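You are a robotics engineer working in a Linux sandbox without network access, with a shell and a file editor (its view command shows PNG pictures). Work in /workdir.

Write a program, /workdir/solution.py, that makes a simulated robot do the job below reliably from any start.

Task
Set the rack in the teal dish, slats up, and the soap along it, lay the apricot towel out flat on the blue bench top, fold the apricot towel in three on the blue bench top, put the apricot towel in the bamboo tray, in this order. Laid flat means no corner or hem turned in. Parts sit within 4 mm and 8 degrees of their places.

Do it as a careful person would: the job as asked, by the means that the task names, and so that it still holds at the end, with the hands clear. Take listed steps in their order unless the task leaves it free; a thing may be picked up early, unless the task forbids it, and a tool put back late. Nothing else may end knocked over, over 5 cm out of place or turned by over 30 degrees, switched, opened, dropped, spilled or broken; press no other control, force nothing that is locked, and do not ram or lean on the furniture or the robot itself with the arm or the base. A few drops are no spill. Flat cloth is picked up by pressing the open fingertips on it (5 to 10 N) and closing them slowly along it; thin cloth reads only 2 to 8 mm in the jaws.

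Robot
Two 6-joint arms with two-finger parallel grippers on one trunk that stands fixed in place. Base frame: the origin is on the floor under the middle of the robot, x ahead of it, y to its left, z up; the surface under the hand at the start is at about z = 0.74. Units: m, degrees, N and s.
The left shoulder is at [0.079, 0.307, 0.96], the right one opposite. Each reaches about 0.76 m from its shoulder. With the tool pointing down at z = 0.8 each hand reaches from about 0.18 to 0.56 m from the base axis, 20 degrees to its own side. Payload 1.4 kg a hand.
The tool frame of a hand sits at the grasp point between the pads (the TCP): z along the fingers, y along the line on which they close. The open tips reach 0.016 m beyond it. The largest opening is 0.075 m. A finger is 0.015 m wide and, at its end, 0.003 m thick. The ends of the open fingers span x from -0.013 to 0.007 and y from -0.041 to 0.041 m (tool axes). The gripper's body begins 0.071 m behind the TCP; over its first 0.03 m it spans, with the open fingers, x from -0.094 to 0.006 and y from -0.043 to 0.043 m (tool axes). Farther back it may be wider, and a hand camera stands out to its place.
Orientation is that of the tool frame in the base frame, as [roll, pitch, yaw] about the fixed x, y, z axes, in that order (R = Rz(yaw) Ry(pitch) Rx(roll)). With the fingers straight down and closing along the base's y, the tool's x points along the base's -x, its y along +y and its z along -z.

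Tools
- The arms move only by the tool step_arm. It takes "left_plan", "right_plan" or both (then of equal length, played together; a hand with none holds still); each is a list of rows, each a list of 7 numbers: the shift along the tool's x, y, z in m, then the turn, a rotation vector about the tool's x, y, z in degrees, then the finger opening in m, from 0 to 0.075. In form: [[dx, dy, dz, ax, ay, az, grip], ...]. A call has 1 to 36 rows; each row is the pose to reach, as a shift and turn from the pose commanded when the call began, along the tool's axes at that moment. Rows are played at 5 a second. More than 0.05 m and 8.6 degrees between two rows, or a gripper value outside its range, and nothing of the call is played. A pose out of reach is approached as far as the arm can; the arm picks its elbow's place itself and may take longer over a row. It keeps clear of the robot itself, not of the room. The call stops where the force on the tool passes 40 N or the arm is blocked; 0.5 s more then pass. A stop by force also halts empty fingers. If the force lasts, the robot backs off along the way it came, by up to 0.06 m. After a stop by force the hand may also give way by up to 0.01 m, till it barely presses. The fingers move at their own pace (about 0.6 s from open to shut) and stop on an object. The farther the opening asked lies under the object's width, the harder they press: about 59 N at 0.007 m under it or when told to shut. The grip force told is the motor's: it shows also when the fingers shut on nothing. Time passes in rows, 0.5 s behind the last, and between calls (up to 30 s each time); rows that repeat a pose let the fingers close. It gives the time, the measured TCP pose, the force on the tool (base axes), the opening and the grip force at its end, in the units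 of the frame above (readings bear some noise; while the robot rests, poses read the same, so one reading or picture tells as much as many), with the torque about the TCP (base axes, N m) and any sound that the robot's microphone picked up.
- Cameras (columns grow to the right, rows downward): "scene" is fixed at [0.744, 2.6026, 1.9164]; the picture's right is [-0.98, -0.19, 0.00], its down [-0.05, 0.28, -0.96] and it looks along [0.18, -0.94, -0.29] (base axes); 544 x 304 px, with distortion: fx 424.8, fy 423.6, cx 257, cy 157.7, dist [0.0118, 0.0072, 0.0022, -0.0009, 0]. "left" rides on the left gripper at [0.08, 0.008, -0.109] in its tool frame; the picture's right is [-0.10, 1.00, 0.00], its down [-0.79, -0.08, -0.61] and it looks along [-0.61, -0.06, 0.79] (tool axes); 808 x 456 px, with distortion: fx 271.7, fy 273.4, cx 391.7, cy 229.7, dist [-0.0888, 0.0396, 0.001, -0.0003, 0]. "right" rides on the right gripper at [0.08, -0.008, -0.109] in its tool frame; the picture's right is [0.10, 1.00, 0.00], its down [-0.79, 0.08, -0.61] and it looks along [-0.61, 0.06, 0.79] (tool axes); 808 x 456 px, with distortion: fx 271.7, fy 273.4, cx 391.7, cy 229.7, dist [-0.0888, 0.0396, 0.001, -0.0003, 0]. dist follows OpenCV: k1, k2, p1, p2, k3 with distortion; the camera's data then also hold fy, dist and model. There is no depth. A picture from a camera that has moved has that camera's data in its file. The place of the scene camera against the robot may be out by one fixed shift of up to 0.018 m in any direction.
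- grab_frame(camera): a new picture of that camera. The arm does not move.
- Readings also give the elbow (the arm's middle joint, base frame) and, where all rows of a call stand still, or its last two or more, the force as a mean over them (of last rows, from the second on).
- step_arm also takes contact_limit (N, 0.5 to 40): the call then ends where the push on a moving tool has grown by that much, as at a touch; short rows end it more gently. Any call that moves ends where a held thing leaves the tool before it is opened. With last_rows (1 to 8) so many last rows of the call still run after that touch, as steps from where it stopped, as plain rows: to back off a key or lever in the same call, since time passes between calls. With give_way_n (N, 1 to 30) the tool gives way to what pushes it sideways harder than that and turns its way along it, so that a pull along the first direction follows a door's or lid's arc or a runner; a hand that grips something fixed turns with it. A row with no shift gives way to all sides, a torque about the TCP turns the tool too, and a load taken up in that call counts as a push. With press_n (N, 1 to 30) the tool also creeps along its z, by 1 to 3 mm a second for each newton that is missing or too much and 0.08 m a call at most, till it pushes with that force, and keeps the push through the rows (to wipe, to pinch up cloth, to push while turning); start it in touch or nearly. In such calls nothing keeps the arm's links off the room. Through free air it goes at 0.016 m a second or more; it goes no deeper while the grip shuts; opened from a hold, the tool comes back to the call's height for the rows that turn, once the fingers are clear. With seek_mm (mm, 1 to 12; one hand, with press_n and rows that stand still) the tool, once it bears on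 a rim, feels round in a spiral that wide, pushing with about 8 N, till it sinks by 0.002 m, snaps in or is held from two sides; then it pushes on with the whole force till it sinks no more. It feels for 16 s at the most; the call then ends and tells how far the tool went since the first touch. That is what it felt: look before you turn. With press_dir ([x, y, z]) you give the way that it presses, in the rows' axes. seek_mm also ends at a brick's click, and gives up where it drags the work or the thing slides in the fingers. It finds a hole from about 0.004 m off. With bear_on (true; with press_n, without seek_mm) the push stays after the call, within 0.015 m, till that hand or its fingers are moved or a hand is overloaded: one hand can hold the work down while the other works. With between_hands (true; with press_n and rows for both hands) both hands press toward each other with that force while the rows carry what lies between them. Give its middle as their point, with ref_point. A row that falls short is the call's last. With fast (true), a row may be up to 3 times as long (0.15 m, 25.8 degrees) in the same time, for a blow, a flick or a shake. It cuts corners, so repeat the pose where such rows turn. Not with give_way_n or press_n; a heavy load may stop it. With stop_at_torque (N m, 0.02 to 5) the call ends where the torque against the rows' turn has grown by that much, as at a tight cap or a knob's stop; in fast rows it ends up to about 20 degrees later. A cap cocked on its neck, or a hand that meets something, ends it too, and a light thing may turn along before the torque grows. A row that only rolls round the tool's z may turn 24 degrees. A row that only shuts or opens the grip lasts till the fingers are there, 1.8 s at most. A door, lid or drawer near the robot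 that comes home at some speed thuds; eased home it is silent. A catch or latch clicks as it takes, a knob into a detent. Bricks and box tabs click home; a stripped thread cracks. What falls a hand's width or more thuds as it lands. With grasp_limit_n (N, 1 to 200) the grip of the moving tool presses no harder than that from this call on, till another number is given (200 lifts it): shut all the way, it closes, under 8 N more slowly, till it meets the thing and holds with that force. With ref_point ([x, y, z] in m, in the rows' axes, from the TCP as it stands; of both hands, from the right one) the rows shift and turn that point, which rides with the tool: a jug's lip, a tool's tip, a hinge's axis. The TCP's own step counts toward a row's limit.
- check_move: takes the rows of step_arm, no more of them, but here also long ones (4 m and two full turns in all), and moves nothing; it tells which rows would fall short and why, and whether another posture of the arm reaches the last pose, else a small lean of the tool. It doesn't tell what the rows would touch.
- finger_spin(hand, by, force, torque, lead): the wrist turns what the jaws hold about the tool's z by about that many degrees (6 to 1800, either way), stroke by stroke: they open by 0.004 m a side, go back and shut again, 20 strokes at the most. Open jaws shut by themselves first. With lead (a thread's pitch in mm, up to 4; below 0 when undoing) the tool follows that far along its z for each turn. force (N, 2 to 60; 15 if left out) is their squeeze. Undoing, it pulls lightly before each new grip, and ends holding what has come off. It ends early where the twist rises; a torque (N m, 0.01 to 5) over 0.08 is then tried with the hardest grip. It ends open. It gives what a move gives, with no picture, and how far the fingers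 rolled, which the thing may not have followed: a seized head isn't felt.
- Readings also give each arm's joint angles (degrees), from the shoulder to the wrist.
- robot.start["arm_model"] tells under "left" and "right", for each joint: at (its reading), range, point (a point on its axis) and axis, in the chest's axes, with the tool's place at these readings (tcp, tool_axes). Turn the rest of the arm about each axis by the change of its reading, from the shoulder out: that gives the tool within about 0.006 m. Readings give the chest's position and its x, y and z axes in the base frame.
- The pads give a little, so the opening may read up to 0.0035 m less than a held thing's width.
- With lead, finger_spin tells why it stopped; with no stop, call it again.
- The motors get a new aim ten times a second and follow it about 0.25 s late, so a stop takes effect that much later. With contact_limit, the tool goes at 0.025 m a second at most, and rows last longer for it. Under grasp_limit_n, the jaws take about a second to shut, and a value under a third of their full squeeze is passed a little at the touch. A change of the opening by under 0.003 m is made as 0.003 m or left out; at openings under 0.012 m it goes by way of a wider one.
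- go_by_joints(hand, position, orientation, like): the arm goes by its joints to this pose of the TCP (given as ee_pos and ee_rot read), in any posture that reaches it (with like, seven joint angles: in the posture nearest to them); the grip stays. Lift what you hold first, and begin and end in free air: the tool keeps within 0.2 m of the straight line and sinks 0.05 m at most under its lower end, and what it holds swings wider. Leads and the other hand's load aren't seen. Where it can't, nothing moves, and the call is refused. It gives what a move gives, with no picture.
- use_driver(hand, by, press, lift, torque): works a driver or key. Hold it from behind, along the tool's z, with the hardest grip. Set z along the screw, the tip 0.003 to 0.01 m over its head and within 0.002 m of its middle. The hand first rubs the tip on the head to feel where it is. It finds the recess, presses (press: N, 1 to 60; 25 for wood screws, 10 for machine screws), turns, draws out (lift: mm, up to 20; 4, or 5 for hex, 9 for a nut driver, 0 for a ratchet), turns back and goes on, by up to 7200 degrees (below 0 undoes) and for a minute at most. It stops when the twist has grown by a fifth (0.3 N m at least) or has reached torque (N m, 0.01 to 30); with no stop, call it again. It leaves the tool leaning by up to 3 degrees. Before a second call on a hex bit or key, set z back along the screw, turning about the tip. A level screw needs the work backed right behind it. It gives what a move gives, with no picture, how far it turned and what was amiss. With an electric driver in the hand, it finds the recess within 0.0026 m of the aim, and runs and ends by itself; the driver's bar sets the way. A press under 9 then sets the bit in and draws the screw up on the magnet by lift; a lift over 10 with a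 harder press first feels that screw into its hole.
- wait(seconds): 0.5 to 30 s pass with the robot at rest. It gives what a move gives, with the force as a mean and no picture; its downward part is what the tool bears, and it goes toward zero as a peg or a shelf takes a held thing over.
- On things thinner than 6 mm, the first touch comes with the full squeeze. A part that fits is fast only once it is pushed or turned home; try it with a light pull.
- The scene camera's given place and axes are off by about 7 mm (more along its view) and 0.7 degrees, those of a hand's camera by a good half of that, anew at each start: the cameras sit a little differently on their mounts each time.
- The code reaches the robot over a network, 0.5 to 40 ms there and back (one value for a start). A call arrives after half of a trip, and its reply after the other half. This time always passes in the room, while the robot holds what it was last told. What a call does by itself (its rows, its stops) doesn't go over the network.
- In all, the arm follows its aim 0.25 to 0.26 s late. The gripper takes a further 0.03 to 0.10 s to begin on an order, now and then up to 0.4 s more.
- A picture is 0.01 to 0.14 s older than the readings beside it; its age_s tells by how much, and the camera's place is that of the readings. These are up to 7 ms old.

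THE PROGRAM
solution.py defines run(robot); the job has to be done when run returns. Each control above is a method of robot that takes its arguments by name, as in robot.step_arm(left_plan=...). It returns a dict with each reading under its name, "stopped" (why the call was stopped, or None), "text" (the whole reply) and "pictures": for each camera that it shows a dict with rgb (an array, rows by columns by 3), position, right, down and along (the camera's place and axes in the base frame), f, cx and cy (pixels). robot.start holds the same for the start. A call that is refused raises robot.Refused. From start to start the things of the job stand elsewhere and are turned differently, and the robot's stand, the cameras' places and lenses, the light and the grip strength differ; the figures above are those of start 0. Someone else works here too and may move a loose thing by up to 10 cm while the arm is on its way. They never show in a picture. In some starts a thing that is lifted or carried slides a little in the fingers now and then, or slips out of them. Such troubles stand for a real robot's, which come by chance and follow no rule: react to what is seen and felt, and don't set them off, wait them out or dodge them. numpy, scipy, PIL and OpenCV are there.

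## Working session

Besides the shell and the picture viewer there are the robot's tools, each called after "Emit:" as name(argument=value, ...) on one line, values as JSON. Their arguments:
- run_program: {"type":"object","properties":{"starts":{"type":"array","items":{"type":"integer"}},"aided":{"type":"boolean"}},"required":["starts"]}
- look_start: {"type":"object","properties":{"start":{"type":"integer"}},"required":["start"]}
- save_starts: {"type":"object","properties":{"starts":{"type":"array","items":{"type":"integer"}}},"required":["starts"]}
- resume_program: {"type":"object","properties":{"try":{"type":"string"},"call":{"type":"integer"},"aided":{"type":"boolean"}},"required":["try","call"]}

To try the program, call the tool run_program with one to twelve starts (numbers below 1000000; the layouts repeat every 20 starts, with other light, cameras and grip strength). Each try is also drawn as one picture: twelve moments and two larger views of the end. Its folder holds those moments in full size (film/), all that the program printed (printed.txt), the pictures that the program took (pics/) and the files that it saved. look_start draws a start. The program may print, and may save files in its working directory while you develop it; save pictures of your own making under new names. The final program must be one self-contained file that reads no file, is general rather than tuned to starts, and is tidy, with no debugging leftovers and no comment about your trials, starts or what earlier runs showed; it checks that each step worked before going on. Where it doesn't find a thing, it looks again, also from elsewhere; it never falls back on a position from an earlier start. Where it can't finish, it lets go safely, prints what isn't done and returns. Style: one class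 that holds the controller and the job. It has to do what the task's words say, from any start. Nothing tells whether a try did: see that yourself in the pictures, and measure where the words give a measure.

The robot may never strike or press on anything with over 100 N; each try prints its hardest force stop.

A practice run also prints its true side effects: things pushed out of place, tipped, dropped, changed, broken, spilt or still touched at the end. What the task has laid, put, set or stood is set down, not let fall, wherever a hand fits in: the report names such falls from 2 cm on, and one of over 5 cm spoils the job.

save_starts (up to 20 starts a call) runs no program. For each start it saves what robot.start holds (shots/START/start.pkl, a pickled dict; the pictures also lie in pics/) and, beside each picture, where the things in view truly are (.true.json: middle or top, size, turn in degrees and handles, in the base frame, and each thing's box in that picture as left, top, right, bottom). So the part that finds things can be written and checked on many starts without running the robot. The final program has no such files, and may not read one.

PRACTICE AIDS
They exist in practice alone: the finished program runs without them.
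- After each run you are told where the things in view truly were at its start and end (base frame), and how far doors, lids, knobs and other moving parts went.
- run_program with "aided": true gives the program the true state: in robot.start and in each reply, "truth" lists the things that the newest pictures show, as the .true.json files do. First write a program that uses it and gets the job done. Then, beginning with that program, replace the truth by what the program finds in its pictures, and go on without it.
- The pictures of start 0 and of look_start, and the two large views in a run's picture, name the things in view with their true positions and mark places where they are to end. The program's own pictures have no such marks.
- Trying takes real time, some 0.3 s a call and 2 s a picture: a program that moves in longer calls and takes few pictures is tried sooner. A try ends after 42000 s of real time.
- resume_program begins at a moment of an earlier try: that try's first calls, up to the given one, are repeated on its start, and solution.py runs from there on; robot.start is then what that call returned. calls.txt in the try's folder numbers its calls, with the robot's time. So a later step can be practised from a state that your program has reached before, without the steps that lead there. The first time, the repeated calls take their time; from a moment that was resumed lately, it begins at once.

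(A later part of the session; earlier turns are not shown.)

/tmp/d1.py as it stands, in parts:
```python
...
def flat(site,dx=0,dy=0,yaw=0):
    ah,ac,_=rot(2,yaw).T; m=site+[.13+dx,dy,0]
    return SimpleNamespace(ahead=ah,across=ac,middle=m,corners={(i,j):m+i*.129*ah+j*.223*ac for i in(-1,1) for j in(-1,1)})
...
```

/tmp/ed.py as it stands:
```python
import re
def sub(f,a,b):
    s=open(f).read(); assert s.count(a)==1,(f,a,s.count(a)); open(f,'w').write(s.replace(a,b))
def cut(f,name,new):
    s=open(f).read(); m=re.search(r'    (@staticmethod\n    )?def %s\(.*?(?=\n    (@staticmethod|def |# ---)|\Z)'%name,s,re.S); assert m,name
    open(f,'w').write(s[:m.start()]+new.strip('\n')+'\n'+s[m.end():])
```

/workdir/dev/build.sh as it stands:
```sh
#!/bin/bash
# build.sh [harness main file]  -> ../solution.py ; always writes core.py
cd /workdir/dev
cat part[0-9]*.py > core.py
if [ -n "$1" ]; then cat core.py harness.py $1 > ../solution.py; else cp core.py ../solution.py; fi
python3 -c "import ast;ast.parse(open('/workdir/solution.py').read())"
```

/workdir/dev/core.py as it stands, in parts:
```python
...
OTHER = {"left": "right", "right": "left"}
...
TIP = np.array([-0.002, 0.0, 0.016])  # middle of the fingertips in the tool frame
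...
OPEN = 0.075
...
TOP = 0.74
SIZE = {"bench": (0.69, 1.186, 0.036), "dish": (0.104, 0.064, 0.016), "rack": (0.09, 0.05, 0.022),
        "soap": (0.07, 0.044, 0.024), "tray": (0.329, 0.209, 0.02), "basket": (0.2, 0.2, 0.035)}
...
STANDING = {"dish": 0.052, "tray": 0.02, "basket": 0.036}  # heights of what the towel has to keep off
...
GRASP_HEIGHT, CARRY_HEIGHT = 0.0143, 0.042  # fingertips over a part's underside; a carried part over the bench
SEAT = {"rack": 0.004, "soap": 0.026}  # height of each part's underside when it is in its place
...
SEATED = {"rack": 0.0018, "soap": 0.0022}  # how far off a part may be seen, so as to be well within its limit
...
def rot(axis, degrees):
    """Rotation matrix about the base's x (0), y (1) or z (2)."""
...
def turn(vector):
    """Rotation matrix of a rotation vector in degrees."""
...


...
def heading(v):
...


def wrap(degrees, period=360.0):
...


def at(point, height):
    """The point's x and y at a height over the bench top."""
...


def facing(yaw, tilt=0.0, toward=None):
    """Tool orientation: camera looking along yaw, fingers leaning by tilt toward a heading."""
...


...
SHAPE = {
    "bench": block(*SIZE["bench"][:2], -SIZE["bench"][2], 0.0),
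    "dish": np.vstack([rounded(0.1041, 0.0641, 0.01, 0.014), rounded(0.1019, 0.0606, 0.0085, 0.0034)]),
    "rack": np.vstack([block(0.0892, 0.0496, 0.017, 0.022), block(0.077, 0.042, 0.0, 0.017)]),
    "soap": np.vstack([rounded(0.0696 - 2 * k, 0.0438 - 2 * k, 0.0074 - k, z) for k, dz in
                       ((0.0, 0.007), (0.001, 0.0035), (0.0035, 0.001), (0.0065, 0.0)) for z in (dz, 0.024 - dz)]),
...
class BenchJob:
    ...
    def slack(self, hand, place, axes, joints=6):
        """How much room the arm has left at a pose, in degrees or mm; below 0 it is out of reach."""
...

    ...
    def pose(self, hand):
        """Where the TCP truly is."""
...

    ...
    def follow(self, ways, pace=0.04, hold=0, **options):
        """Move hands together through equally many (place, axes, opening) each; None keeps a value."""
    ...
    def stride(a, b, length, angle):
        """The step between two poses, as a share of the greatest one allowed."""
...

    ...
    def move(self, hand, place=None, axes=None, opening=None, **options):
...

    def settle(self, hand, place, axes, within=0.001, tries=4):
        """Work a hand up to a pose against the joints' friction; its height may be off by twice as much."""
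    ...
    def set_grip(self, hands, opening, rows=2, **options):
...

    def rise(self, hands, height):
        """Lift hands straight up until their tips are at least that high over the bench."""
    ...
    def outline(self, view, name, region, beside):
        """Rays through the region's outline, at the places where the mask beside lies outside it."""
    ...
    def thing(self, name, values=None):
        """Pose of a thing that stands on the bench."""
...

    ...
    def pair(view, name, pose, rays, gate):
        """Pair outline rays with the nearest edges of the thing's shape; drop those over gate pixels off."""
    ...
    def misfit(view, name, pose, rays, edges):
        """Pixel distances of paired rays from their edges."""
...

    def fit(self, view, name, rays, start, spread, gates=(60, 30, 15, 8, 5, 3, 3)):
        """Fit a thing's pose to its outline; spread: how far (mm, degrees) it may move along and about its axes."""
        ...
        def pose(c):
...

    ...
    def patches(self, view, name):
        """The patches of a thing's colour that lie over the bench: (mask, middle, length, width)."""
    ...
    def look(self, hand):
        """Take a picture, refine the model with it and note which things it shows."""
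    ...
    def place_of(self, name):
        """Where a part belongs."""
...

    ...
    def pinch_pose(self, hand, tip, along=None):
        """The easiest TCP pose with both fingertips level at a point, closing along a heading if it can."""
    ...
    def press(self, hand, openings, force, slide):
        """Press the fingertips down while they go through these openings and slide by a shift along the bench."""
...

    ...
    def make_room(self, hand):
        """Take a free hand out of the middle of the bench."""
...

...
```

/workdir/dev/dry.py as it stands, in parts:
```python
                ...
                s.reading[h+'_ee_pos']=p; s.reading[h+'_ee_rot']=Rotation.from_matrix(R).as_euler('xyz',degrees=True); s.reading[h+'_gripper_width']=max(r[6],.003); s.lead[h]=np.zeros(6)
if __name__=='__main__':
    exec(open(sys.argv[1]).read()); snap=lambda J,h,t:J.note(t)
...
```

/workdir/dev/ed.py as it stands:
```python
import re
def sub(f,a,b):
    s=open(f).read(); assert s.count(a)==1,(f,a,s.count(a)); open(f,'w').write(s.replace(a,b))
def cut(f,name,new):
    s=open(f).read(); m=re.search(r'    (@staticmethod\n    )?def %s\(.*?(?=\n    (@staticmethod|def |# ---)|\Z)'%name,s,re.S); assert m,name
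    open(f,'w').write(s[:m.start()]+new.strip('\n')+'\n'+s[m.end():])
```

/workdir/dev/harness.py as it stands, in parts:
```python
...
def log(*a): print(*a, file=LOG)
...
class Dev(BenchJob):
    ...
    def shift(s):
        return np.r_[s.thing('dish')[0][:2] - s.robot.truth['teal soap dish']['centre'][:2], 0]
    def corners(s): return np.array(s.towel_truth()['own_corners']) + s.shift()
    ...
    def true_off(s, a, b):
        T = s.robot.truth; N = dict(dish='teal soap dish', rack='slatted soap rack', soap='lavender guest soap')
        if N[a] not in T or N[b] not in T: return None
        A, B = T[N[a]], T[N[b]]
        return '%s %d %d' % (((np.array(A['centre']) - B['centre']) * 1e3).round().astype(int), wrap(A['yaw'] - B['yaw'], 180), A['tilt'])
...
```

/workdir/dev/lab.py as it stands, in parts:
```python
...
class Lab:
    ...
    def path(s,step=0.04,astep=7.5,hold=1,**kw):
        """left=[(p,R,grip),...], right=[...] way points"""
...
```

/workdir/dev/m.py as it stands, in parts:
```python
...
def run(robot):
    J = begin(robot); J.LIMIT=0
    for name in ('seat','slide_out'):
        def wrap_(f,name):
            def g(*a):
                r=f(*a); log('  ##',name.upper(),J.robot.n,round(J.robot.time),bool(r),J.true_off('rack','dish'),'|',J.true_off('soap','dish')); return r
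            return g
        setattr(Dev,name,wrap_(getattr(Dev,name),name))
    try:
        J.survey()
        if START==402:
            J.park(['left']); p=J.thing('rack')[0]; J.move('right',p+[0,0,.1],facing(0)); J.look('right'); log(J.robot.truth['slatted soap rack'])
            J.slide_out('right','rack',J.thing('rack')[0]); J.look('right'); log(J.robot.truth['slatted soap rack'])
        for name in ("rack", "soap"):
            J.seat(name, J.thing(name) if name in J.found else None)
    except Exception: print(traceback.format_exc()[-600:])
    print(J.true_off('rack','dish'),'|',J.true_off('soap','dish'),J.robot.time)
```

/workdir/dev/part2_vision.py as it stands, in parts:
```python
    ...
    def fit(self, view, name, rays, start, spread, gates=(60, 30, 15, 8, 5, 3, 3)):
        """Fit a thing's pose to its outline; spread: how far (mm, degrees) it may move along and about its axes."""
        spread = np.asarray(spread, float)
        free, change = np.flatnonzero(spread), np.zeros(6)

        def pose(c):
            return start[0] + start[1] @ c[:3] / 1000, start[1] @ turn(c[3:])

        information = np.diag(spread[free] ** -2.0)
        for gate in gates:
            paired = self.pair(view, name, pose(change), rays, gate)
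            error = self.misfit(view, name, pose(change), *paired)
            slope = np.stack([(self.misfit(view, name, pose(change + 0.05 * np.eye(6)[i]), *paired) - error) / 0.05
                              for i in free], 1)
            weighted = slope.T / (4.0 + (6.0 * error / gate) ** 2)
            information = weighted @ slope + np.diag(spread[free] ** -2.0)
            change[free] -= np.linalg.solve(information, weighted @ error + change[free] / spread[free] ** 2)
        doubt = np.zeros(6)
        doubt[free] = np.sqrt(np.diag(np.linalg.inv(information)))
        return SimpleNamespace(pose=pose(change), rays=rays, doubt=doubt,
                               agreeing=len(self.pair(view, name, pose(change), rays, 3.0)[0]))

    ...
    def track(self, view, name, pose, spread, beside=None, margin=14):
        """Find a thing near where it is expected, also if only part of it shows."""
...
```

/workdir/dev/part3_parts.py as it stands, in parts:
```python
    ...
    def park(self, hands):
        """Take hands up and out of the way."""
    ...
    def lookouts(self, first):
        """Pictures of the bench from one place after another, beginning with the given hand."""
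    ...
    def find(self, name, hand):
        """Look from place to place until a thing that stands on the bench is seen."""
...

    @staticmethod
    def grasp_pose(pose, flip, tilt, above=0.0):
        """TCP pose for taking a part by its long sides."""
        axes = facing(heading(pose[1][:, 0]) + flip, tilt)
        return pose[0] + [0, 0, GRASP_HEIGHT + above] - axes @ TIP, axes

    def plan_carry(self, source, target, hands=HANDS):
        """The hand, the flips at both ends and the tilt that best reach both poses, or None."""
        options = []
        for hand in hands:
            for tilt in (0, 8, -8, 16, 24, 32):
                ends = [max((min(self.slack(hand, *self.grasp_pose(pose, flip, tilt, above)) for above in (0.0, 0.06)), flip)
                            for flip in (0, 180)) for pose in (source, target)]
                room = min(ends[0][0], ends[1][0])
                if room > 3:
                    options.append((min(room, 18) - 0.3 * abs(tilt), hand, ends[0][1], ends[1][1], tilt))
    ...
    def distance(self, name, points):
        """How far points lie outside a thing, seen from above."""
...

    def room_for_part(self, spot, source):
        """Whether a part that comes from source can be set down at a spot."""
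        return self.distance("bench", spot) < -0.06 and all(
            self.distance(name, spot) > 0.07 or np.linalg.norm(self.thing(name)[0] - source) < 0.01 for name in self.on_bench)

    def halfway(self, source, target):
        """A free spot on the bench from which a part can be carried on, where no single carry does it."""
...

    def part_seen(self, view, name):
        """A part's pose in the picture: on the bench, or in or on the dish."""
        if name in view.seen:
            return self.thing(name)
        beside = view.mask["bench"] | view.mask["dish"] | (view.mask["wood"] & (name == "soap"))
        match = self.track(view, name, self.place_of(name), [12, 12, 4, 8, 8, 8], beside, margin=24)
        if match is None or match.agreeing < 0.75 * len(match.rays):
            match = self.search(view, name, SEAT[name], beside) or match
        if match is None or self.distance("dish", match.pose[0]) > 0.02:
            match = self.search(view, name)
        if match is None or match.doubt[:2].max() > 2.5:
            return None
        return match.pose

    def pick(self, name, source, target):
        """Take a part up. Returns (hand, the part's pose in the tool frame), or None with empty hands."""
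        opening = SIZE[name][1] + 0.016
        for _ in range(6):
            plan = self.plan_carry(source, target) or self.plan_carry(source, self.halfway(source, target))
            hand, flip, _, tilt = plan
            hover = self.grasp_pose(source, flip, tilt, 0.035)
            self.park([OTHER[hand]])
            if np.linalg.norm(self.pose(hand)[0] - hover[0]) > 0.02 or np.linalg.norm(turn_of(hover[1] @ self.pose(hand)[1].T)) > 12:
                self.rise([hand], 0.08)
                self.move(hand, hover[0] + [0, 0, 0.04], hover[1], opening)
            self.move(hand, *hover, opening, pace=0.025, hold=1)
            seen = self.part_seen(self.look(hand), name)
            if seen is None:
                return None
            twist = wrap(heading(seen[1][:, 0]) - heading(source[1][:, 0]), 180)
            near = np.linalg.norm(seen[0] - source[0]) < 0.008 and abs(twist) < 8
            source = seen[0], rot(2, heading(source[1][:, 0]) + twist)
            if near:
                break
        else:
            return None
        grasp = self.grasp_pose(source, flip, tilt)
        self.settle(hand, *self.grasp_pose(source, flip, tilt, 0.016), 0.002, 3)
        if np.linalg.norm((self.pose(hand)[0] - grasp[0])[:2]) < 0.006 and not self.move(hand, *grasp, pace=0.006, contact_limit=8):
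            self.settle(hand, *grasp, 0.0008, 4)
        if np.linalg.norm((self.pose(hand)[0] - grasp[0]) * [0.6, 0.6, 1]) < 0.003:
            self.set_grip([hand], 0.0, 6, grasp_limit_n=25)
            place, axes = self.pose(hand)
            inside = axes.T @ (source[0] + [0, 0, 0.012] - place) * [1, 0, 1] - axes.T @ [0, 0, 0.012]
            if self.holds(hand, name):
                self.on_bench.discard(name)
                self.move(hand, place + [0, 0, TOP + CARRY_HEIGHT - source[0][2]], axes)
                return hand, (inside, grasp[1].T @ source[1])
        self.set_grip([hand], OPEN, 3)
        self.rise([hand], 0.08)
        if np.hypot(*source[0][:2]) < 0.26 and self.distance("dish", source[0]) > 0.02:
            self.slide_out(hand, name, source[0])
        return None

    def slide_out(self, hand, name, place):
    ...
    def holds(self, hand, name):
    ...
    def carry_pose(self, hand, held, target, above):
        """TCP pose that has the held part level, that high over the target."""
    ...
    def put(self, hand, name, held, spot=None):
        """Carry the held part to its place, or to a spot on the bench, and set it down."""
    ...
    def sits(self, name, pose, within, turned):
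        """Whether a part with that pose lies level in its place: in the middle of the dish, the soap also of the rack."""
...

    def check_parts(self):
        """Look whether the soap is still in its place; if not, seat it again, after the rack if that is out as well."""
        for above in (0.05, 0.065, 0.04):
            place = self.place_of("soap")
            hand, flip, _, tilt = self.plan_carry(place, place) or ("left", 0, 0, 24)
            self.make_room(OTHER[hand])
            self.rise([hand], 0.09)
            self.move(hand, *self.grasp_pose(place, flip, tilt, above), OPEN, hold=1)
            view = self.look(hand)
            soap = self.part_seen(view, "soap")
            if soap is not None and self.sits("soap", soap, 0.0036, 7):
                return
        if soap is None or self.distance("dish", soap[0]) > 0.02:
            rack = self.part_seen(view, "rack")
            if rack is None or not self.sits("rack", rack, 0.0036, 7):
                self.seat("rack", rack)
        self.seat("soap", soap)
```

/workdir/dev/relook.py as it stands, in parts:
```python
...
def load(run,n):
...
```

```bash
cd /workdir/dev; export PYTHONPATH=$PYTHONPATH:.; cat relook.py; python3 sh.py 2 800 '040_start402:65~75'; grep -l "held thing left" ../runs/0*/log.txt | while read f; do grep -H "held thing left" $f | grep "put\|pick" | cut -c9-110; done
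```

```text
import pickle,glob,sys
sys.path.insert(0,'/workdir/dev')
from core import *
import overlay
np.set_printoptions(precision=1,suppress=True,linewidth=200)
class Fake:
    def grab_frame(s,camera): return {'pictures':{camera:s.d['pic']}}
def load(run,n):
    d=pickle.load(open(glob.glob(f'/workdir/runs/{run}/p{n:03d}_*.pkl')[0],'rb'))
    J=BenchJob.__new__(BenchJob); J.__dict__.update(d['job']); J.robot=Fake(); J.robot.d=d
    if len(J.state)<SLOTS:
        J.state=np.r_[J.state,0,0,0]; J.covariance=block_diag(J.covariance,np.diag([300.,300,90])**2); J.on_bench.add('basket')
    v=J.look(d['cam']); return J,v,d['truth']
def zoom(J,v,centre,items,half=110,K=4):
    u,w=J.project(v,centre)[0]; M=np.array([[K,0,-K*(u-half)+(K-1)/2],[0,K,-K*(w-half)+(K-1)/2]])
    im=cv2.warpAffine(v.picture['rgb'],M,(2*half*K,2*half*K),flags=cv2.INTER_CUBIC)
    P=lambda pts:J.project(v,pts)@M[:,:2].T+M[:,2]
    for name,pose,rays in items:
        if pose is not None:
            h=cv2.convexHull((P(SHAPE[name]@pose[1].T+pose[0])*16).astype(np.int32)); cv2.polylines(im,[h],True,(255,255,0),1,cv2.LINE_AA,4)
        if rays is not None and len(rays):
            for p in P(v.place+(rays*v.scale+v.shift)@v.axes.T): cv2.circle(im,tuple(np.clip(p,-999,3000).round().astype(int).tolist()),2,(255,0,0),-1)
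    return im[::-1,::-1]
031_start147/log.txt:209 381.4 press<pinch<take_stack<put_in_tray 9 L[0.556 0.141 0.007] w0.0132 F[1.4
035_start205/log.txt:22 25.7 play_rows<move<put 7 R[ 0.428 -0.035  0.055] w0.0299 F[-2.0, -1.2, 0.7] s
035_start209/log.txt:277 475.5 press<pinch<take_stack<put_in_tray 9 L[0.598 0.058 0.014] w0.0191 F[-3.
035_start209/log.txt:295 506.5 press<pinch<take_stack<put_in_tray 9 L[0.616 0.06  0.015] w0.0159 F[0.0
035_start215/log.txt:48 49.0 play_rows<move<pick 2 R[ 0.399 -0.007  0.056] w0.0031 F[1.1, 1.0, 0.3] st
037_start303/log.txt:20 26.3 play_rows<move<put 7 R[ 0.344 -0.042  0.056] w0.0109 F[2.0, 2.2, -0.1] st
040_start303/log.txt:54 57.2 play_rows<move<pick 2 L[0.324 0.103 0.056] w0.0106 F[-2.0, 0.9, 0.5] stop
040_start402/log.txt:62 62.2 play_rows<move<put 7 R[ 0.273 -0.079  0.057] w0.0165 F[-0.4, 0.7, 0.7] st
```

View /tmp/z.png

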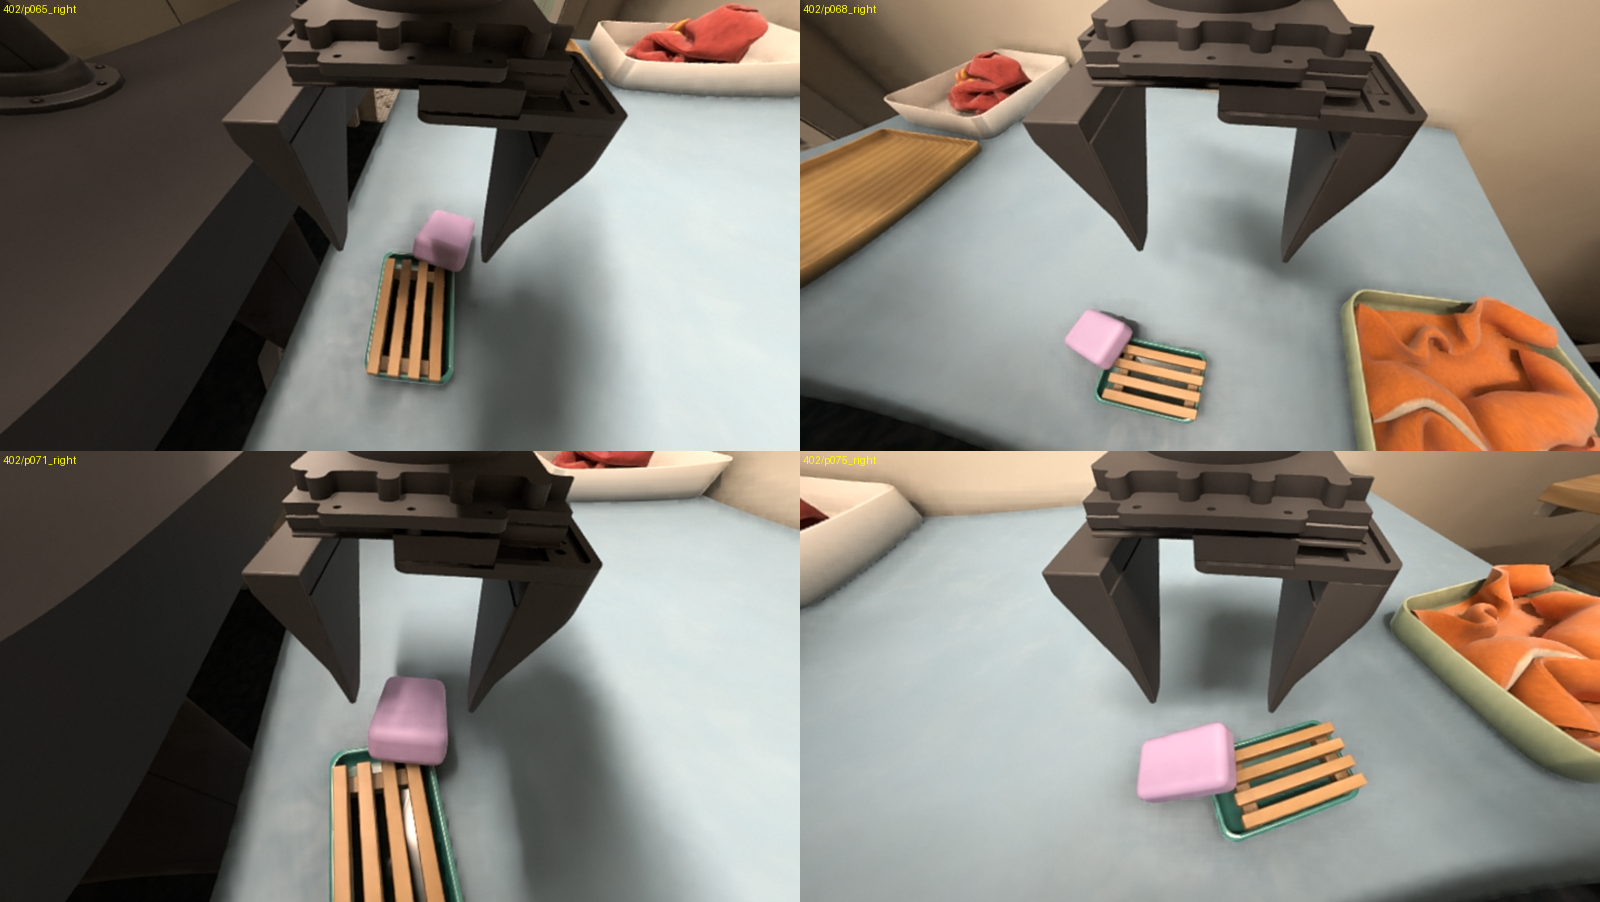

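```bash
cd /workdir/dev; export PYTHONPATH=$PYTHONPATH:.; cat > /tmp/t1.py <<'E'
from relook import *
import time
N=dict(dish='teal soap dish', rack='slatted soap rack', soap='lavender guest soap')
def free(J,view,name):
    beside = view.mask["bench"] | view.mask["dish"] | (view.mask["wood"] & (name == "soap"))
    length,width,_=SIZE[name]; out=[]
    for region,middle,ls,ss in J.patches(view,name):
        if not (0.5*length<ls<1.15*length+.04 and 0.4*width<ss<1.15*width+.04): continue
        rays=J.outline(view,name,region,beside)
        if len(rays)<20: continue
        for yaw in (0,45,90,135):
            for tilt in ((0,0),(25,0),(-25,0),(0,25),(0,-25),(90,0)):
                R=rot(2,yaw)@turn([*tilt,0])
                m=J.fit(view,name,rays,(at(middle,.022)-R[:,2]*SIZE[name][2]/2,R),[30,30,30,25,25,40])
                e=J.misfit(view,name,m.pose,*J.pair(view,name,m.pose,rays,1e3))
                m.cost=np.minimum(e**2,9).mean(); out.append(m)
    return sorted(out,key=lambda m:m.cost)
def show(J,name,m):
    c=m.pose[0]+m.pose[1][:,2]*SIZE[name][2]/2-J.thing('dish')[0]-[0,0,.008]
    return '%s y%d p%d r%d c%.2f a%d/%d d%s'%((c*1e3).round().astype(int),wrap(heading(m.pose[1][:,0]),180),np.degrees(np.arcsin(m.pose[1][2,0])),np.degrees(np.arcsin(m.pose[1][2,1])),m.cost,m.agreeing,len(m.rays),m.doubt.round(1))
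if __name__=='__main__':
  for run,name,ns in (('040_start402','soap',(51,65,68,71,75,78,82,85)),('040_start402','rack',(22,47,65,68,71,75)),('037_start303','rack',range(21,40)),('035_start205','rack',range(23,40))):
    for n in ns:
        if not glob.glob(f'/workdir/runs/{run}/p{n:03d}_[lr]*'): continue
        J,v,T=load(run,n); t=T[N[name]]; t0=time.time(); ms=free(J,v,name)
        print(run[-3:],n,name,'TRUE',((np.array(t['centre'])-T[N['dish']]['centre'])*1e3).round(),wrap(t['yaw'],180),t['tilt'],'%.2fs'%(time.time()-t0))
        for m in ms[:1]+[m for m in ms if np.linalg.norm(m.pose[0]-ms[0].pose[0])>.006][:1]: print('       ',show(J,name,m))
E
python3 /tmp/t1.py
```

```text
402 51 soap TRUE [ 15. 140.   4.] -70.0 0 0.08s
        [ 13 142  -2] y-73 p11 r-4 c0.20 a75/75 d[0.8 1.  2.9 3.9 6.  1.5]
        [ 15 141   4] y-70 p-2 r0 c0.36 a75/75 d[4.7 1.1 3.1 3.4 5.6 2.5]
402 65 soap TRUE [17. 66. 19.] 80.0 27 0.09s
        [18 67 18] y80 p-27 r1 c0.01 a57/57 d[4.1 0.7 2.2 2.5 1.7 1.3]
        [17 70 13] y78 p-26 r0 c0.16 a57/57 d[ 5.1  0.9 10.4  3.7  3.9  2.2]
402 68 soap TRUE [17. 66. 19.] 80.0 27 0.09s
        [17 65 18] y80 p-27 r0 c0.03 a77/77 d[3.1 0.9 2.5 2.7 1.6 0.8]
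        [14 43 57] y33 p-62 r19 c1.43 a70/77 d[1.8 1.2 4.4 1.8 1.  1.4]
402 71 soap TRUE [17. 66. 19.] 80.0 27 0.08s
        [17 67 16] y78 p-25 r0 c0.06 a80/80 d[8.2 0.7 5.5 2.  3.8 1.4]
        [32 43 47] y-18 p9 r0 c1.04 a74/80 d[1.  1.3 1.5 4.5 4.  2.5]
402 75 soap TRUE [17. 66. 19.] 80.0 27 0.10s
        [18 65 18] y79 p-26 r0 c0.02 a147/147 d[0.6 0.6 1.  1.9 1.3 0.6]
        [18 65 18] y79 p-26 r0 c0.02 a147/147 d[0.3 0.9 0.6 1.9 1.5 0.7]
402 78 soap TRUE [17. 66. 19.] 80.0 27 0.09s
        [17 67 17] y78 p-25 r-1 c0.08 a77/77 d[6.1 1.2 4.2 2.  3.  1.6]
        [15 70 10] y77 p-22 r-2 c0.22 a77/77 d[1.2 4.3 8.2 2.1 4.8 1.7]
402 82 soap TRUE [17. 66. 19.] 80.0 27 0.09s
        [17 65 18] y80 p-26 r0 c0.03 a74/74 d[3.2 0.9 2.6 2.7 1.6 0.8]
        [13 42 59] y34 p-62 r20 c1.51 a67/74 d[2.1 1.8 3.1 1.8 1.  1.5]
402 85 soap TRUE [17. 66. 19.] 80.0 27 0.09s
        [17 67 17] y79 p-26 r0 c0.08 a80/80 d[4.7 0.5 3.1 1.9 2.3 1.3]
        [17 71 10] y78 p-22 r-1 c0.31 a80/80 d[0.5 3.9 8.8 1.9 4.4 1.3]
402 22 rack TRUE [  30. -124.    3.] 89.0 0 0.09s
        [  32 -125    2] y89 p0 r0 c0.03 a97/97 d[1.7 0.7 2.8 2.1 2.8 0.8]
        [  31 -119    0] y-88 p-3 r-31 c3.58 a68/97 d[2.4 7.9 6.5 5.6 5.  4.7]
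402 47 rack TRUE [0. 2. 7.] -86.0 0 0.09s
        [0 1 8] y-85 p-1 r0 c0.07 a117/117 d[0.8 0.7 0.6 1.9 0.8 0.6]
        [  9 -20  24] y43 p69 r14 c2.80 a84/117 d[0.3 2.3 0.7 0.6 0.8 0.8]
402 65 rack TRUE [-2. -7.  7.] -85.0 0 0.09s
        [-2 -7 10] y-85 p2 r0 c0.12 a84/84 d[ 2.3  8.   7.1 23.9  7.   1.9]
        [-2 -8 25] y-87 p12 r23 c0.18 a83/84 d[1.  1.4 4.9 3.7 4.  0.9]
402 68 rack TRUE [-2. -7.  7.] -85.0 0 0.09s
        [-2 -9 10] y-85 p-1 r-2 c0.08 a90/90 d[1.8 2.7 2.2 7.5 4.6 0.4]
        [ 0 -8 16] y-84 p1 r-24 c0.34 a89/90 d[1.1 0.8 2.1 4.6 3.  1.2]
402 71 rack TRUE [-2. -7.  7.] -85.0 0 0.08s
        [-2 -8  8] y-85 p0 r0 c0.02 a93/93 d[0.7 2.5 1.4 7.7 3.6 0.8]
        [ -5  28 -31] y29 p-53 r20 c3.79 a58/93 d[3.  4.1 8.6 4.8 3.1 2.5]
402 75 rack TRUE [-2. -7.  7.] -85.0 0 0.09s
        [-2 -7  7] y-85 p0 r0 c0.13 a140/141 d[1.1 0.8 0.8 2.1 1.2 0.5]
        [ 0 -9 11] y-85 p-2 r-12 c0.55 a137/141 d[0.7 0.9 1.3 3.3 2.6 3.4]
303 23 rack TRUE [ -6. -30.  12.] 86.0 12 0.09s
        [ -6 -30  13] y86 p9 r1 c0.05 a117/117 d[1.2 1.2 0.9 3.4 3.  1.1]
        [ -7 -32  22] y88 p0 r30 c1.09 a110/117 d[0.9 2.2 0.6 3.3 2.  2. ]
303 26 rack TRUE [ -6. -30.  12.] 86.0 12 0.08s
        [ -7 -30  11] y85 p11 r4 c0.03 a108/108 d[0.8 2.5 1.1 7.6 2.1 1. ]
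        [-10 -38  60] y-88 p-10 r68 c2.22 a86/108 d[0.9 3.7 0.4 1.6 0.3 1.5]
303 28 rack TRUE [ -6. -30.  12.] 86.0 12 0.09s
        [ -5 -31  16] y86 p8 r-13 c0.09 a107/107 d[0.9 2.2 1.7 4.9 1.6 0.6]
        [ -7 -30  11] y85 p10 r6 c0.09 a107/107 d[0.8 2.5 1.  7.8 2.2 1. ]
303 35 rack TRUE [  0. -18.  33.] -86.0 12 0.10s
        [  0 -17  33] y-86 p11 r0 c0.01 a110/110 d[ 1.2  7.1  2.7 23.   2.   2.7]
        [  2 -18  38] y-86 p11 r-13 c0.01 a110/110 d[ 1.9 10.3  7.7 21.4  1.7  2.4]
303 37 rack TRUE [ -1. -18. 100.] -86.0 12 0.01s
205 25 rack TRUE [ -34. -106.    3.] 86.0 0 0.08s
        [ -28 -107   18] y-87 p-20 r6 c0.02 a84/84 d[4.6 1.5 4.2 1.5 3.4 0.9]
        [-37 -97 -15] y63 p51 r-28 c1.03 a76/84 d[1.9 5.8 4.  2.7 2.  3.7]
205 28 rack TRUE [ -34. -106.    3.] 86.0 0 0.08s
        [ -34 -107    3] y86 p1 r3 c0.34 a74/74 d[1.3 2.4 3.5 5.6 3.2 1.9]
        [ -41 -107   22] y78 p-11 r20 c0.50 a73/74 d[2.8 5.5 3.1 5.6 5.1 2.5]
205 31 rack TRUE [ -34. -106.    3.] 86.0 0 0.09s
        [ -33 -108    2] y85 p1 r-1 c0.16 a99/99 d[1.1 0.6 1.1 1.7 1.3 0.5]
        [ -34 -114   14] y85 p0 r11 c1.22 a94/99 d[0.8 2.1 2.3 2.3 2.5 3.6]
```

```bash
cd /workdir/dev; export PYTHONPATH=$PYTHONPATH:.; python3 - <<'E'
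from ed import *
sub('part2_vision.py','''        return SimpleNamespace(pose=pose(change), rays=rays, doubt=doubt,
                               agreeing=len(self.pair(view, name, pose(change), rays, 3.0)[0]))''','''        error = self.misfit(view, name, pose(change), *self.pair(view, name, pose(change), rays, 3.0))
        score = (1 - (error / 3.0) ** 2).sum()
        return SimpleNamespace(pose=pose(change), rays=rays, doubt=doubt, agreeing=len(error), score=score, flaw=1 - score / len(rays))''')
cut('part2_vision.py','search','''
    def search(self, view, name, height=0.0, beside=None, fallen=False):
        """Find a thing that stands at a height over the bench, or that has fallen and lies anyhow, wherever it is in the picture."""
        length, width, tall = SIZE[name]
        leans, spread, doubt, least = [(0, 0)], [60, 60, 6, 0, 0, 40], 3, 0.7
        if fallen:
            leans, spread, doubt, least = [(0, 0), (25, 0), (-25, 0), (0, 25), (0, -25), (90, 0)], [30, 30, 30, 25, 25, 40], 10, 0.5
        best = None
        for region, middle, long_side, short_side in self.patches(view, name):
            if not (least * length < long_side < 1.15 * length + 0.04 and 0.7 * least * width < short_side < 1.15 * width + 0.04):
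                continue
            rays = self.outline(view, name, region, view.mask["bench"] if beside is None else beside)
            if len(rays) < 20:
                continue
            for axes in (rot(2, yaw) @ turn([*lean, 0]) for yaw in (0, 45, 90, 135) for lean in leans):
                match = self.fit(view, name, rays, (at(middle, height + tall / 2) - axes[:, 2] * tall / 2, axes), spread)
                if match.doubt[[0, 1, 5]].max() < doubt and match.agreeing > 0.8 * len(rays) and (not best or match.score > best.score):
                    best = match
        return best
''')
E
./build.sh; cat > /tmp/t2.py <<'E'
from relook import *
import re,os
from multiprocessing import Pool
N=dict(dish='teal soap dish', rack='slatted soap rack', soap='lavender guest soap')
def desc(J,name,m):
    if m is None: return 'None'
    c=m.pose[0]+m.pose[1][:,2]*SIZE[name][2]/2-J.thing('dish')[0]-[0,0,.008]
    return '%s y%d t%d f%.3f %d/%d d%.1f'%((c*1e3).round(1),wrap(heading(m.pose[1][:,0])-heading(J.thing('dish')[1][:,0]),180),np.degrees(np.arccos(min(1,m.pose[1][2,2]))),m.flaw,m.agreeing,len(m.rays),m.doubt[:2].max())
def one(a):
    run,n=a; J,v,T=load(run,n); beside=v.mask['bench']|v.mask['dish']
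    m=J.track(v,'rack',J.place_of('rack'),[12,12,4,8,8,8],beside,margin=24)
    m2=J.track(v,'rack',J.place_of('rack'),[12,12,1,1,1,8],beside,margin=24)
    s=J.track(v,'soap',J.place_of('soap'),[12,12,4,8,8,8],beside|v.mask['wood'],margin=24)
    tr=lambda k:((np.array(T[N[k]]['centre'])-T[N['dish']]['centre'])*1e3).round()[:2]
    return '%s %d %s rack %s | %s | %s || soap %s %s'%(run[-3:],n,'dish' in v.seen,tr('rack'),desc(J,'rack',m),desc(J,'rack',m2),tr('soap'),desc(J,'soap',s))
if __name__=='__main__':
    jobs=[]
    for d in sorted(glob.glob('/workdir/runs/037*')+glob.glob('/workdir/runs/040*')):
        L=[l for l in open(d+'/log.txt') if re.match(r'  ## (SEAT|CHECK)',l)]
        for l in L[1:3]: jobs.append((os.path.basename(d),int(l.split()[2])))
    jobs=[j for j in jobs if glob.glob(f'/workdir/runs/{j[0]}/p{j[1]:03d}_[lr]*')]
    print('\n'.join(Pool(2).map(one,jobs)))
E
python3 /tmp/t2.py
```

```text
305 143 True rack [-1. -2.] | [-0.9 -0.3  6.8] y0 t1 f0.017 55/55 d2.6 | [-0.6 -0.1  6.9] y0 t0 f0.018 55/55 d0.8 || soap [-2. -1.] [-1.   0.  30.3] y0 t0 f0.004 141/141 d0.7
305 289 True rack [-1. -2.] | [-0.9 -0.1  6.8] y0 t0 f0.025 60/60 d1.5 | [-0.9 -0.1  6.9] y0 t0 f0.025 60/60 d0.6 || soap [-2. -1.] [-1.  -0.4 29.4] y0 t0 f0.004 137/137 d0.8
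306 147 True rack [ 2. -1.] | [ 1.3 -0.7  7.8] y0 t0 f0.013 56/56 d2.2 | [ 1.5 -0.5  7.3] y0 t0 f0.015 56/56 d0.6 || soap [1. 0.] [ 0.5 -0.2 32. ] y0 t2 f0.242 93/120 d0.8
306 321 True rack [ 2. -1.] | [ 1.6 -0.7  7.4] y0 t0 f0.016 61/61 d1.8 | [ 1.8 -0.5  7.1] y0 t0 f0.017 61/61 d0.5 || soap [1. 0.] [ 0.8 -0.1 31.4] y0 t2 f0.019 125/125 d0.7
307 185 True rack [-2.  1.] | [-0.4  0.9  7. ] y0 t0 f0.037 27/27 d4.1 | [-0.3  0.9  7. ] y0 t0 f0.038 27/27 d1.1 || soap [-2.  2.] [-1.7  1.8 29. ] y0 t1 f0.035 54/55 d2.2
307 311 True rack [-2.  1.] | [-0.9  0.9  7.1] y0 t0 f0.007 30/30 d4.0 | [-0.9  1.   7. ] y0 t0 f0.007 30/30 d0.7 || soap [-2.  2.] [-1.6  1.5 29.5] y0 t1 f0.007 87/87 d1.9
309 92 True rack [-1.  0.] | [-0.6 -0.2  6.9] y0 t0 f0.014 35/35 d3.2 | [-0.6 -0.2  7. ] y0 t0 f0.014 35/35 d0.8 || soap [-1. -1.] [-0.8 -0.2 28.9] y0 t2 f0.036 90/90 d1.7
309 190 True rack [-1.  0.] | [-0.3 -0.7  7.3] y0 t1 f0.004 37/37 d3.3 | [-0.4 -0.4  7.1] y0 t0 f0.006 37/37 d0.9 || soap [-1. -1.] [-0.5 -0.4 28.3] y0 t1 f0.033 100/100 d1.6
311 71 True rack [1. 1.] | [0.3 0.5 7.3] y0 t0 f0.007 92/92 d1.7 | [0.3 0.6 7.1] y0 t0 f0.008 92/92 d0.5 || soap [ 1. -1.] [ 0.5 -1.3 31. ] y0 t3 f0.029 120/120 d0.8
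311 229 True rack [1. 1.] | [0.2 0.5 6.4] y0 t1 f0.008 93/93 d1.8 | [0.3 0.4 6.8] y0 t0 f0.009 93/93 d0.4 || soap [ 1. -1.] [ 1.2 -1.1 29. ] y0 t1 f0.014 122/122 d0.7
312 67 True rack [1. 0.] | [ 0.2 -0.1  7.5] y0 t0 f0.009 56/56 d2.8 | [ 0.3 -0.1  7.3] y0 t0 f0.010 56/56 d0.7 || soap [ 1. -2.] [-0.1 -1.  33. ] y0 t3 f0.012 161/161 d0.5
313 66 True rack [0. 2.] | [-0.1  2.7  7.5] y0 t1 f0.015 33/33 d3.1 | [-0.3  2.4  7.1] y0 t0 f0.018 33/33 d1.0 || soap [ 0. -1.] [-0.2  0.4 32.8] y0 t3 f0.010 116/116 d0.7
313 250 True rack [0. 2.] | [-0.7  1.5  7.2] y0 t2 f0.006 81/81 d1.5 | [-0.4  2.   7.3] y0 t0 f0.012 81/81 d0.5 || soap [ 0. -1.] [-1.2 -1.4 33.1] y0 t5 f0.030 124/124 d0.7
317 84 True rack [0. 0.] | [-0.3  0.5  7. ] y0 t1 f0.016 38/38 d3.0 | [-0.2  0.6  6.9] y0 t0 f0.021 38/38 d0.9 || soap [ 0. -1.] [-0.7  1.1 28.9] y1 t5 f0.018 94/94 d1.3
317 219 True rack [0. 0.] | [-0.   0.3  7.9] y0 t2 f0.013 51/51 d1.7 | [-0.1  0.9  7.3] y0 t0 f0.021 51/51 d0.5 || soap [ 0. -1.] [-0.8  0.6 28.6] y0 t3 f0.039 104/104 d1.4
318 83 True rack [ 1. -1.] | [ 0.9 -0.5  7. ] y-1 t1 f0.015 51/51 d2.9 | [ 1.2 -0.6  7.1] y-1 t0 f0.015 51/51 d0.8 || soap [1. 1.] [ 0.8  0.9 29.7] y0 t1 f0.028 75/75 d2.0
202 99 True rack [0. 1.] | [0.2 0.3 7.2] y0 t0 f0.008 40/40 d2.9 | [0.2 0.5 7.1] y0 t0 f0.009 40/40 d0.8 || soap [-1.  1.] [-1.2  1.2 29.6] y0 t2 f0.052 98/99 d1.2
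303 86 True rack [ 0. -1.] | [-0.2 -0.2  7.6] y1 t0 f0.010 49/49 d2.7 | [-0.  -0.2  7.2] y1 t0 f0.011 49/49 d0.7 || soap [-1. -2.] [-0.3 -1.4 31. ] y0 t1 f0.014 120/120 d0.7
307 97 True rack [-2. -1.] | [-0.9 -1.   6.7] y0 t1 f0.018 31/31 d2.5 | [-0.9 -0.8  6.8] y0 t0 f0.025 31/31 d0.7 || soap [-3.  0.] [-1.9 -1.  29.9] y0 t2 f0.022 54/54 d2.4
312 96 True rack [1. 0.] | [ 0.4 -0.5  7.5] y0 t1 f0.006 95/95 d1.9 | [ 0.6 -0.5  7.2] y0 t0 f0.007 95/95 d0.5 || soap [0. 1.] [ 0.1  0.8 30.5] y0 t0 f0.007 126/126 d0.7
314 83 True rack [0. 0.] | [-0.7 -0.4  8.1] y0 t1 f0.006 53/53 d2.6 | [-0.3 -0.5  7.5] y0 t0 f0.014 53/53 d0.7 || soap [0. 0.] [ 0.7 -0.3 31.6] y0 t1 f0.023 121/121 d1.0
319 131 True rack [-1.  0.] | [-1.   0.2  6.8] y0 t1 f0.011 38/38 d3.2 | [-1.3  0.3  6.9] y0 t0 f0.012 38/38 d0.9 || soap [-2.  0.] [-1.5  0.2 28.2] y0 t2 f0.015 95/95 d1.3
414 91 True rack [1. 1.] | [0.7 1.  7.5] y0 t1 f0.019 49/49 d2.9 | [1.1 1.1 7.3] y0 t0 f0.022 49/49 d0.7 || soap [0. 1.] [-0.4  0.8 33.7] y0 t2 f0.012 142/142 d0.6
```

```bash
cd /workdir/dev; export PYTHONPATH=$PYTHONPATH:.; mkdir -p old40; cp part*.py old40/; python3 - <<'E'
from ed import *
f='part3_parts.py'
cut(f,'grasp_pose','''
    @staticmethod
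    def grasp_pose(pose, flip, tilt, above=0.0):
        """TCP pose for taking a part by its long sides."""
        axes = pose[1] @ facing(flip, tilt)
        return pose[0] + GRASP_HEIGHT * pose[1][:, 2] + [0, 0, above] - axes @ TIP, axes

    @staticmethod
    def righted(pose, like):
        """A part's pose once the jaws have taken out its lean about its long axis; it points the same way as like."""
        along = pose[1][:, 0] * np.copysign(1, pose[1][:, 0] @ like[1][:, 0])
        pitch = -np.degrees(np.arcsin(np.clip(along[2], -0.7, 0.7)))
        axes = rot(2, heading(along)) @ rot(1, pitch if abs(pitch) > 6 else 0.0)
        return pose[0] + 0.012 * (pose[1][:, 2] - axes[:, 2]), axes
''')
cut(f,'room_for_part','''
    def room_for_part(self, spot, source):
        """Whether a part that comes from source can be set down at a spot."""
        others = [name for name in self.on_bench if name in STANDING or np.linalg.norm(self.thing(name)[0] - source) > 0.01]
        return self.distance("bench", spot) < -0.06 and all(self.distance(name, spot) > 0.07 for name in others)
''')
cut(f,'part_seen','''
    def part_seen(self, view, name):
        """A part's pose in the picture: on the bench, in or on the dish, or as it has fallen."""
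        if name in view.seen:
            return self.thing(name)
        beside = view.mask["bench"] | view.mask["dish"] | (view.mask["wood"] & (name == "soap"))
        match = self.track(view, name, self.place_of(name), [12, 12, 4, 8, 8, 8], beside, margin=24)
        if match is None or match.agreeing < 0.75 * len(match.rays):
            match = self.search(view, name, SEAT[name], beside) or match
        if match is None or self.distance("dish", match.pose[0]) > 0.02:
            match = self.search(view, name)
        if match is None or match.flaw > 0.04:
            fallen = self.search(view, name, 0.01, beside, fallen=True)
            if fallen and fallen.flaw < (0.25 * match.flaw if match else 0.06):
                return fallen.pose
        return match.pose if match and match.doubt[:2].max() < 2.5 else None
''')
cut(f,'pick','''
    def pick(self, name, source, target):
        """Take a part up. Returns (hand, the part's pose in the tool frame), or None with empty hands."""
        opening, source = SIZE[name][1] + 0.016, self.righted(source, source)
        for _ in range(6):
            plan = self.plan_carry(source, target) or self.plan_carry(source, self.halfway(source, target))
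            hand, flip, _, tilt = plan
            hover = self.grasp_pose(source, flip, tilt, 0.035)
            self.park([OTHER[hand]])
            if self.stride(self.pose(hand), hover, 0.02, 12) > 1:
                self.rise([hand], 0.08)
                self.move(hand, hover[0] + [0, 0, 0.04], hover[1], opening)
            self.move(hand, *hover, opening, pace=0.025, hold=1)
            seen = self.part_seen(self.look(hand), name)
            if seen is None:
                return None
            expected, source = source, self.righted(seen, source)
            if self.stride(expected, source, 0.008, 9) < 1:
                break
        else:
            return None
        gap, roll = self.distance("dish", source[0]), abs(seen[1][2, 1])
        if (roll < 0.3 or gap < 0.003) and self.close_on(hand, name, source, flip, tilt, 0.003 + 0.012 * roll):
            (place, axes), half = self.pose(hand), 0.012 * source[1][:, 2]
            inside = axes.T @ (source[0] + half - place) * [1, 0, 1] - axes.T @ half
            self.on_bench.discard(name)
            self.move(hand, place + [0, 0, TOP + CARRY_HEIGHT - source[0][2] + 0.04 * abs(source[1][2, 0])], axes)
            return hand, (inside, facing(flip, tilt).T)
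        self.set_grip([hand], OPEN, 3)
        self.rise([hand], 0.08)
        if gap > 0.003 and (roll > 0.3 or gap < 0.04 or np.hypot(*source[0][:2]) < 0.26):
            self.slide_clear(hand, name, seen)
        return None

    def close_on(self, hand, name, source, flip, tilt, within):
        """Go down round a part and shut the jaws, if the hand gets that near to its grasp; tells whether it has the part."""
        grasp = self.grasp_pose(source, flip, tilt)
        self.settle(hand, *self.grasp_pose(source, flip, tilt, 0.016), 0.002, 3)
        if np.linalg.norm((self.pose(hand)[0] - grasp[0])[:2]) < 0.006 and not self.move(hand, *grasp, pace=0.006, contact_limit=8):
            self.settle(hand, *grasp, 0.0008, 4)
        if np.linalg.norm((self.pose(hand)[0] - grasp[0]) * [0.6, 0.6, 1]) > within:
            return False
        self.set_grip([hand], 0.0, 6, grasp_limit_n=25)
        return self.holds(hand, name)
''')
cut(f,'slide_out','''
    def slide_clear(self, hand, name, pose):
        """Slide a part that the gripper can't get round clear of the trunk and other things, with the fingertips pressed on it.

        One that stands on its edge is drawn crosswise, so that it comes to lie flat.
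        """
        points, along = SHAPE[name] @ pose[1].T + pose[0], heading(pose[1][:, 0])
        top = np.r_[points.mean(0)[:2], points[:, 2].max()]

        def worth(way):
            end = top + 0.05 * rot(2, way)[:, 0]
            gaps = [self.distance(other, end) for other in (self.on_bench & self.found) - {name}]
            return min(0.06, np.hypot(*end[:2]) - 0.21, -self.distance("bench", end), *gaps) + 0.02 * abs(np.sin(np.radians(way - along)))

        shift = 0.05 * rot(2, max(range(0, 360, 15), key=worth))[:, 0]
        easy = self.pinch_pose(hand, top, along) if np.hypot(*top[:2]) > 0.26 else None
        axes = easy[1] if easy else facing(0.0, -5)
        self.follow({hand: [(top + [0, 0, up] - axes @ TIP, axes, 0.025) for up in (0.04, 0.006)]}, pace=0.02)
        for slide in (0.0, 1.0):
            self.press(hand, [0.025] * 9, 4, slide * shift)
        self.move(hand, self.pose(hand)[0] + [0, 0, 0.07], opening=OPEN)
''')
cut(f,'seat','''
    def rack_astray(self, view, soap):
        """Whether a picture from over the dish shows the rack out of its place; the soap, at that pose, may hide most of it."""
        place, axes = self.place_of("rack")
        if "dish" not in view.seen or np.linalg.norm((view.tool[0] - place)[:2]) > 0.05:
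            return False
        match = self.track(view, "rack", (place, axes), [12, 12, 1, 1, 1, 8], view.mask["bench"] | view.mask["dish"], margin=24)
        if match is None or match.flaw > 0.15 or match.doubt[:2].max() > 1.6:
            return soap is None or not self.sits("soap", soap, 0.02, 90)
        return not self.sits("rack", match.pose, 0.0032, 6.5)

    def seat(self, name, source=None, astray=False):
        """Bring a part from a pose, if that is known, to its place and check it there; again if it isn't well within the limits.

        Where the rack has gone astray, the soap waits on the bench till the rack is seated anew.
        """
        hand = "right" if name == "rack" else "left"
        for attempt in range(12):
            if "dish" not in self.found:
                self.find("dish", hand)
            source = source or next(filter(None, (self.part_seen(view, name) for view in self.lookouts(hand))), None)
            if source is None:
                raise RuntimeError(f"the {name} is not to be seen")
            if astray and self.distance("dish", source[0]) > 0.06:
                self.seat("rack")
                astray = False
            taken = self.pick(name, source, self.place_of(name))
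            if taken:
                hand, held = taken
                direct = not astray and self.slack(hand, *self.carry_pose(hand, held, self.place_of(name), 0.02)) > 0
                self.put(hand, name, held, None if direct else self.halfway(self.righted(source, source), self.place_of(name)))
            view = self.look(hand)
            source = self.part_seen(view, name) if taken else None
            astray = astray or bool(name == "soap" and taken and self.rack_astray(view, source))
            if source and not astray and "dish" in view.seen and self.sits(name, source, SEATED[name] + 0.00015 * attempt, 4.5):
                if name == "rack":
                    place, axes = self.place_of(name)
                    self.rack_offset = axes.T @ (source[0] - place) * [1, 1, 0]
                return
        raise RuntimeError(f"the {name} would not sit in its place")
''')
cut(f,'check_parts','''
    def check_parts(self):
        """Look whether the rack and the soap are still in their places; if not, seat them again."""
        for above in (0.05, 0.065, 0.04):
            place = self.place_of("soap")
            hand, flip, _, tilt = self.plan_carry(place, place) or ("left", 0, 0, 24)
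            self.make_room(OTHER[hand])
            self.rise([hand], 0.09)
            self.move(hand, *self.grasp_pose(place, flip, tilt, above), OPEN, hold=1)
            view = self.look(hand)
            soap = self.part_seen(view, "soap")
            astray = self.rack_astray(view, soap)
            if soap and not astray and self.sits("soap", soap, 0.0034, 7):
                return
        self.seat("soap", soap, astray)
''')
E
./build.sh; grep -n "hands=HANDS" part3_parts.py; cat > /tmp/t3.py <<'E'
from relook import *
import re,os
from multiprocessing import Pool
N=dict(dish='teal soap dish', rack='slatted soap rack', soap='lavender guest soap')
def one(a):
    run,n=a; J,v,T=load(run,n); out=[]
    d=pickle.load(open(glob.glob(f'/workdir/runs/{run}/p{n:03d}_*.pkl')[0],'rb'))['job']
    for name in ('rack','soap'):
        if N[name] not in T or 'dish' not in J.found: continue
        if T[N[name]]['centre'][2]>0.782 or (name=='rack' and T[N[name]]['centre'][2]>0.766) or min(J.grip.values())==0: continue
        v.seen.discard(name)
        p=J.part_seen(v,name); t=T[N[name]]
        if p is None: out.append((run[-3:],n,name,None,t['tilt'])); continue
        e=(p[0]+p[1][:,2]*SIZE[name][2]/2-J.thing('dish')[0]-[0,0,.008]-(np.array(t['centre'])-T[N['dish']]['centre']))*1e3
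        out.append((run[-3:],n,name,e.round().tolist(),t['tilt'],round(np.degrees(np.arccos(min(1,abs(p[1][2,2]))))),round(wrap(heading(p[1][:,0])-t['yaw'],180)),round(float(np.linalg.norm(v.place-p[0])),2)))
    return out
if __name__=='__main__':
    jobs=[]
    for d in sorted(glob.glob('/workdir/runs/040*')+glob.glob('/workdir/runs/037_start30[356]')+glob.glob('/workdir/runs/035_start2[01]5')):
        jobs+=[(os.path.basename(d),int(os.path.basename(f)[1:4])) for f in sorted(glob.glob(d+'/p0[0-9][0-9]_[lr]*'))[4:]]
    R=sum(Pool(2).map(one,jobs),[])
    print(len(R),'none',sum(r[3] is None for r in R))
    for r in R:
        if r[3] is None and r[4]>3 or r[3] and (np.linalg.norm(r[3])>8 or abs(r[5]-r[4])>6 or abs(r[6])>6): print(*r)
E
time python3 /tmp/t3.py
```

```text
57:    def plan_carry(self, source, target, hands=HANDS):
234 none 76
205 13 soap [-1.0, 13.0, -2.0] 0 34 10 0.39
205 25 rack [6.0, -1.0, 15.0] 0 22 7 0.19
205 31 soap [-2.0, 15.0, -6.0] 0 38 19 0.38
303 26 soap [1.0, 1.0, 5.0] 0 19 -4 0.31
303 28 soap [-0.0, -6.0, 10.0] 0 37 0 0.29
319 10 rack [-2.0, 7.0, 4.0] 0 9 6 0.43
414 59 rack [-0.0, -4.0, -2.0] 0 12 0 0.4
real	0m24.149s
user	0m45.576s
sys	0m0.882s
```

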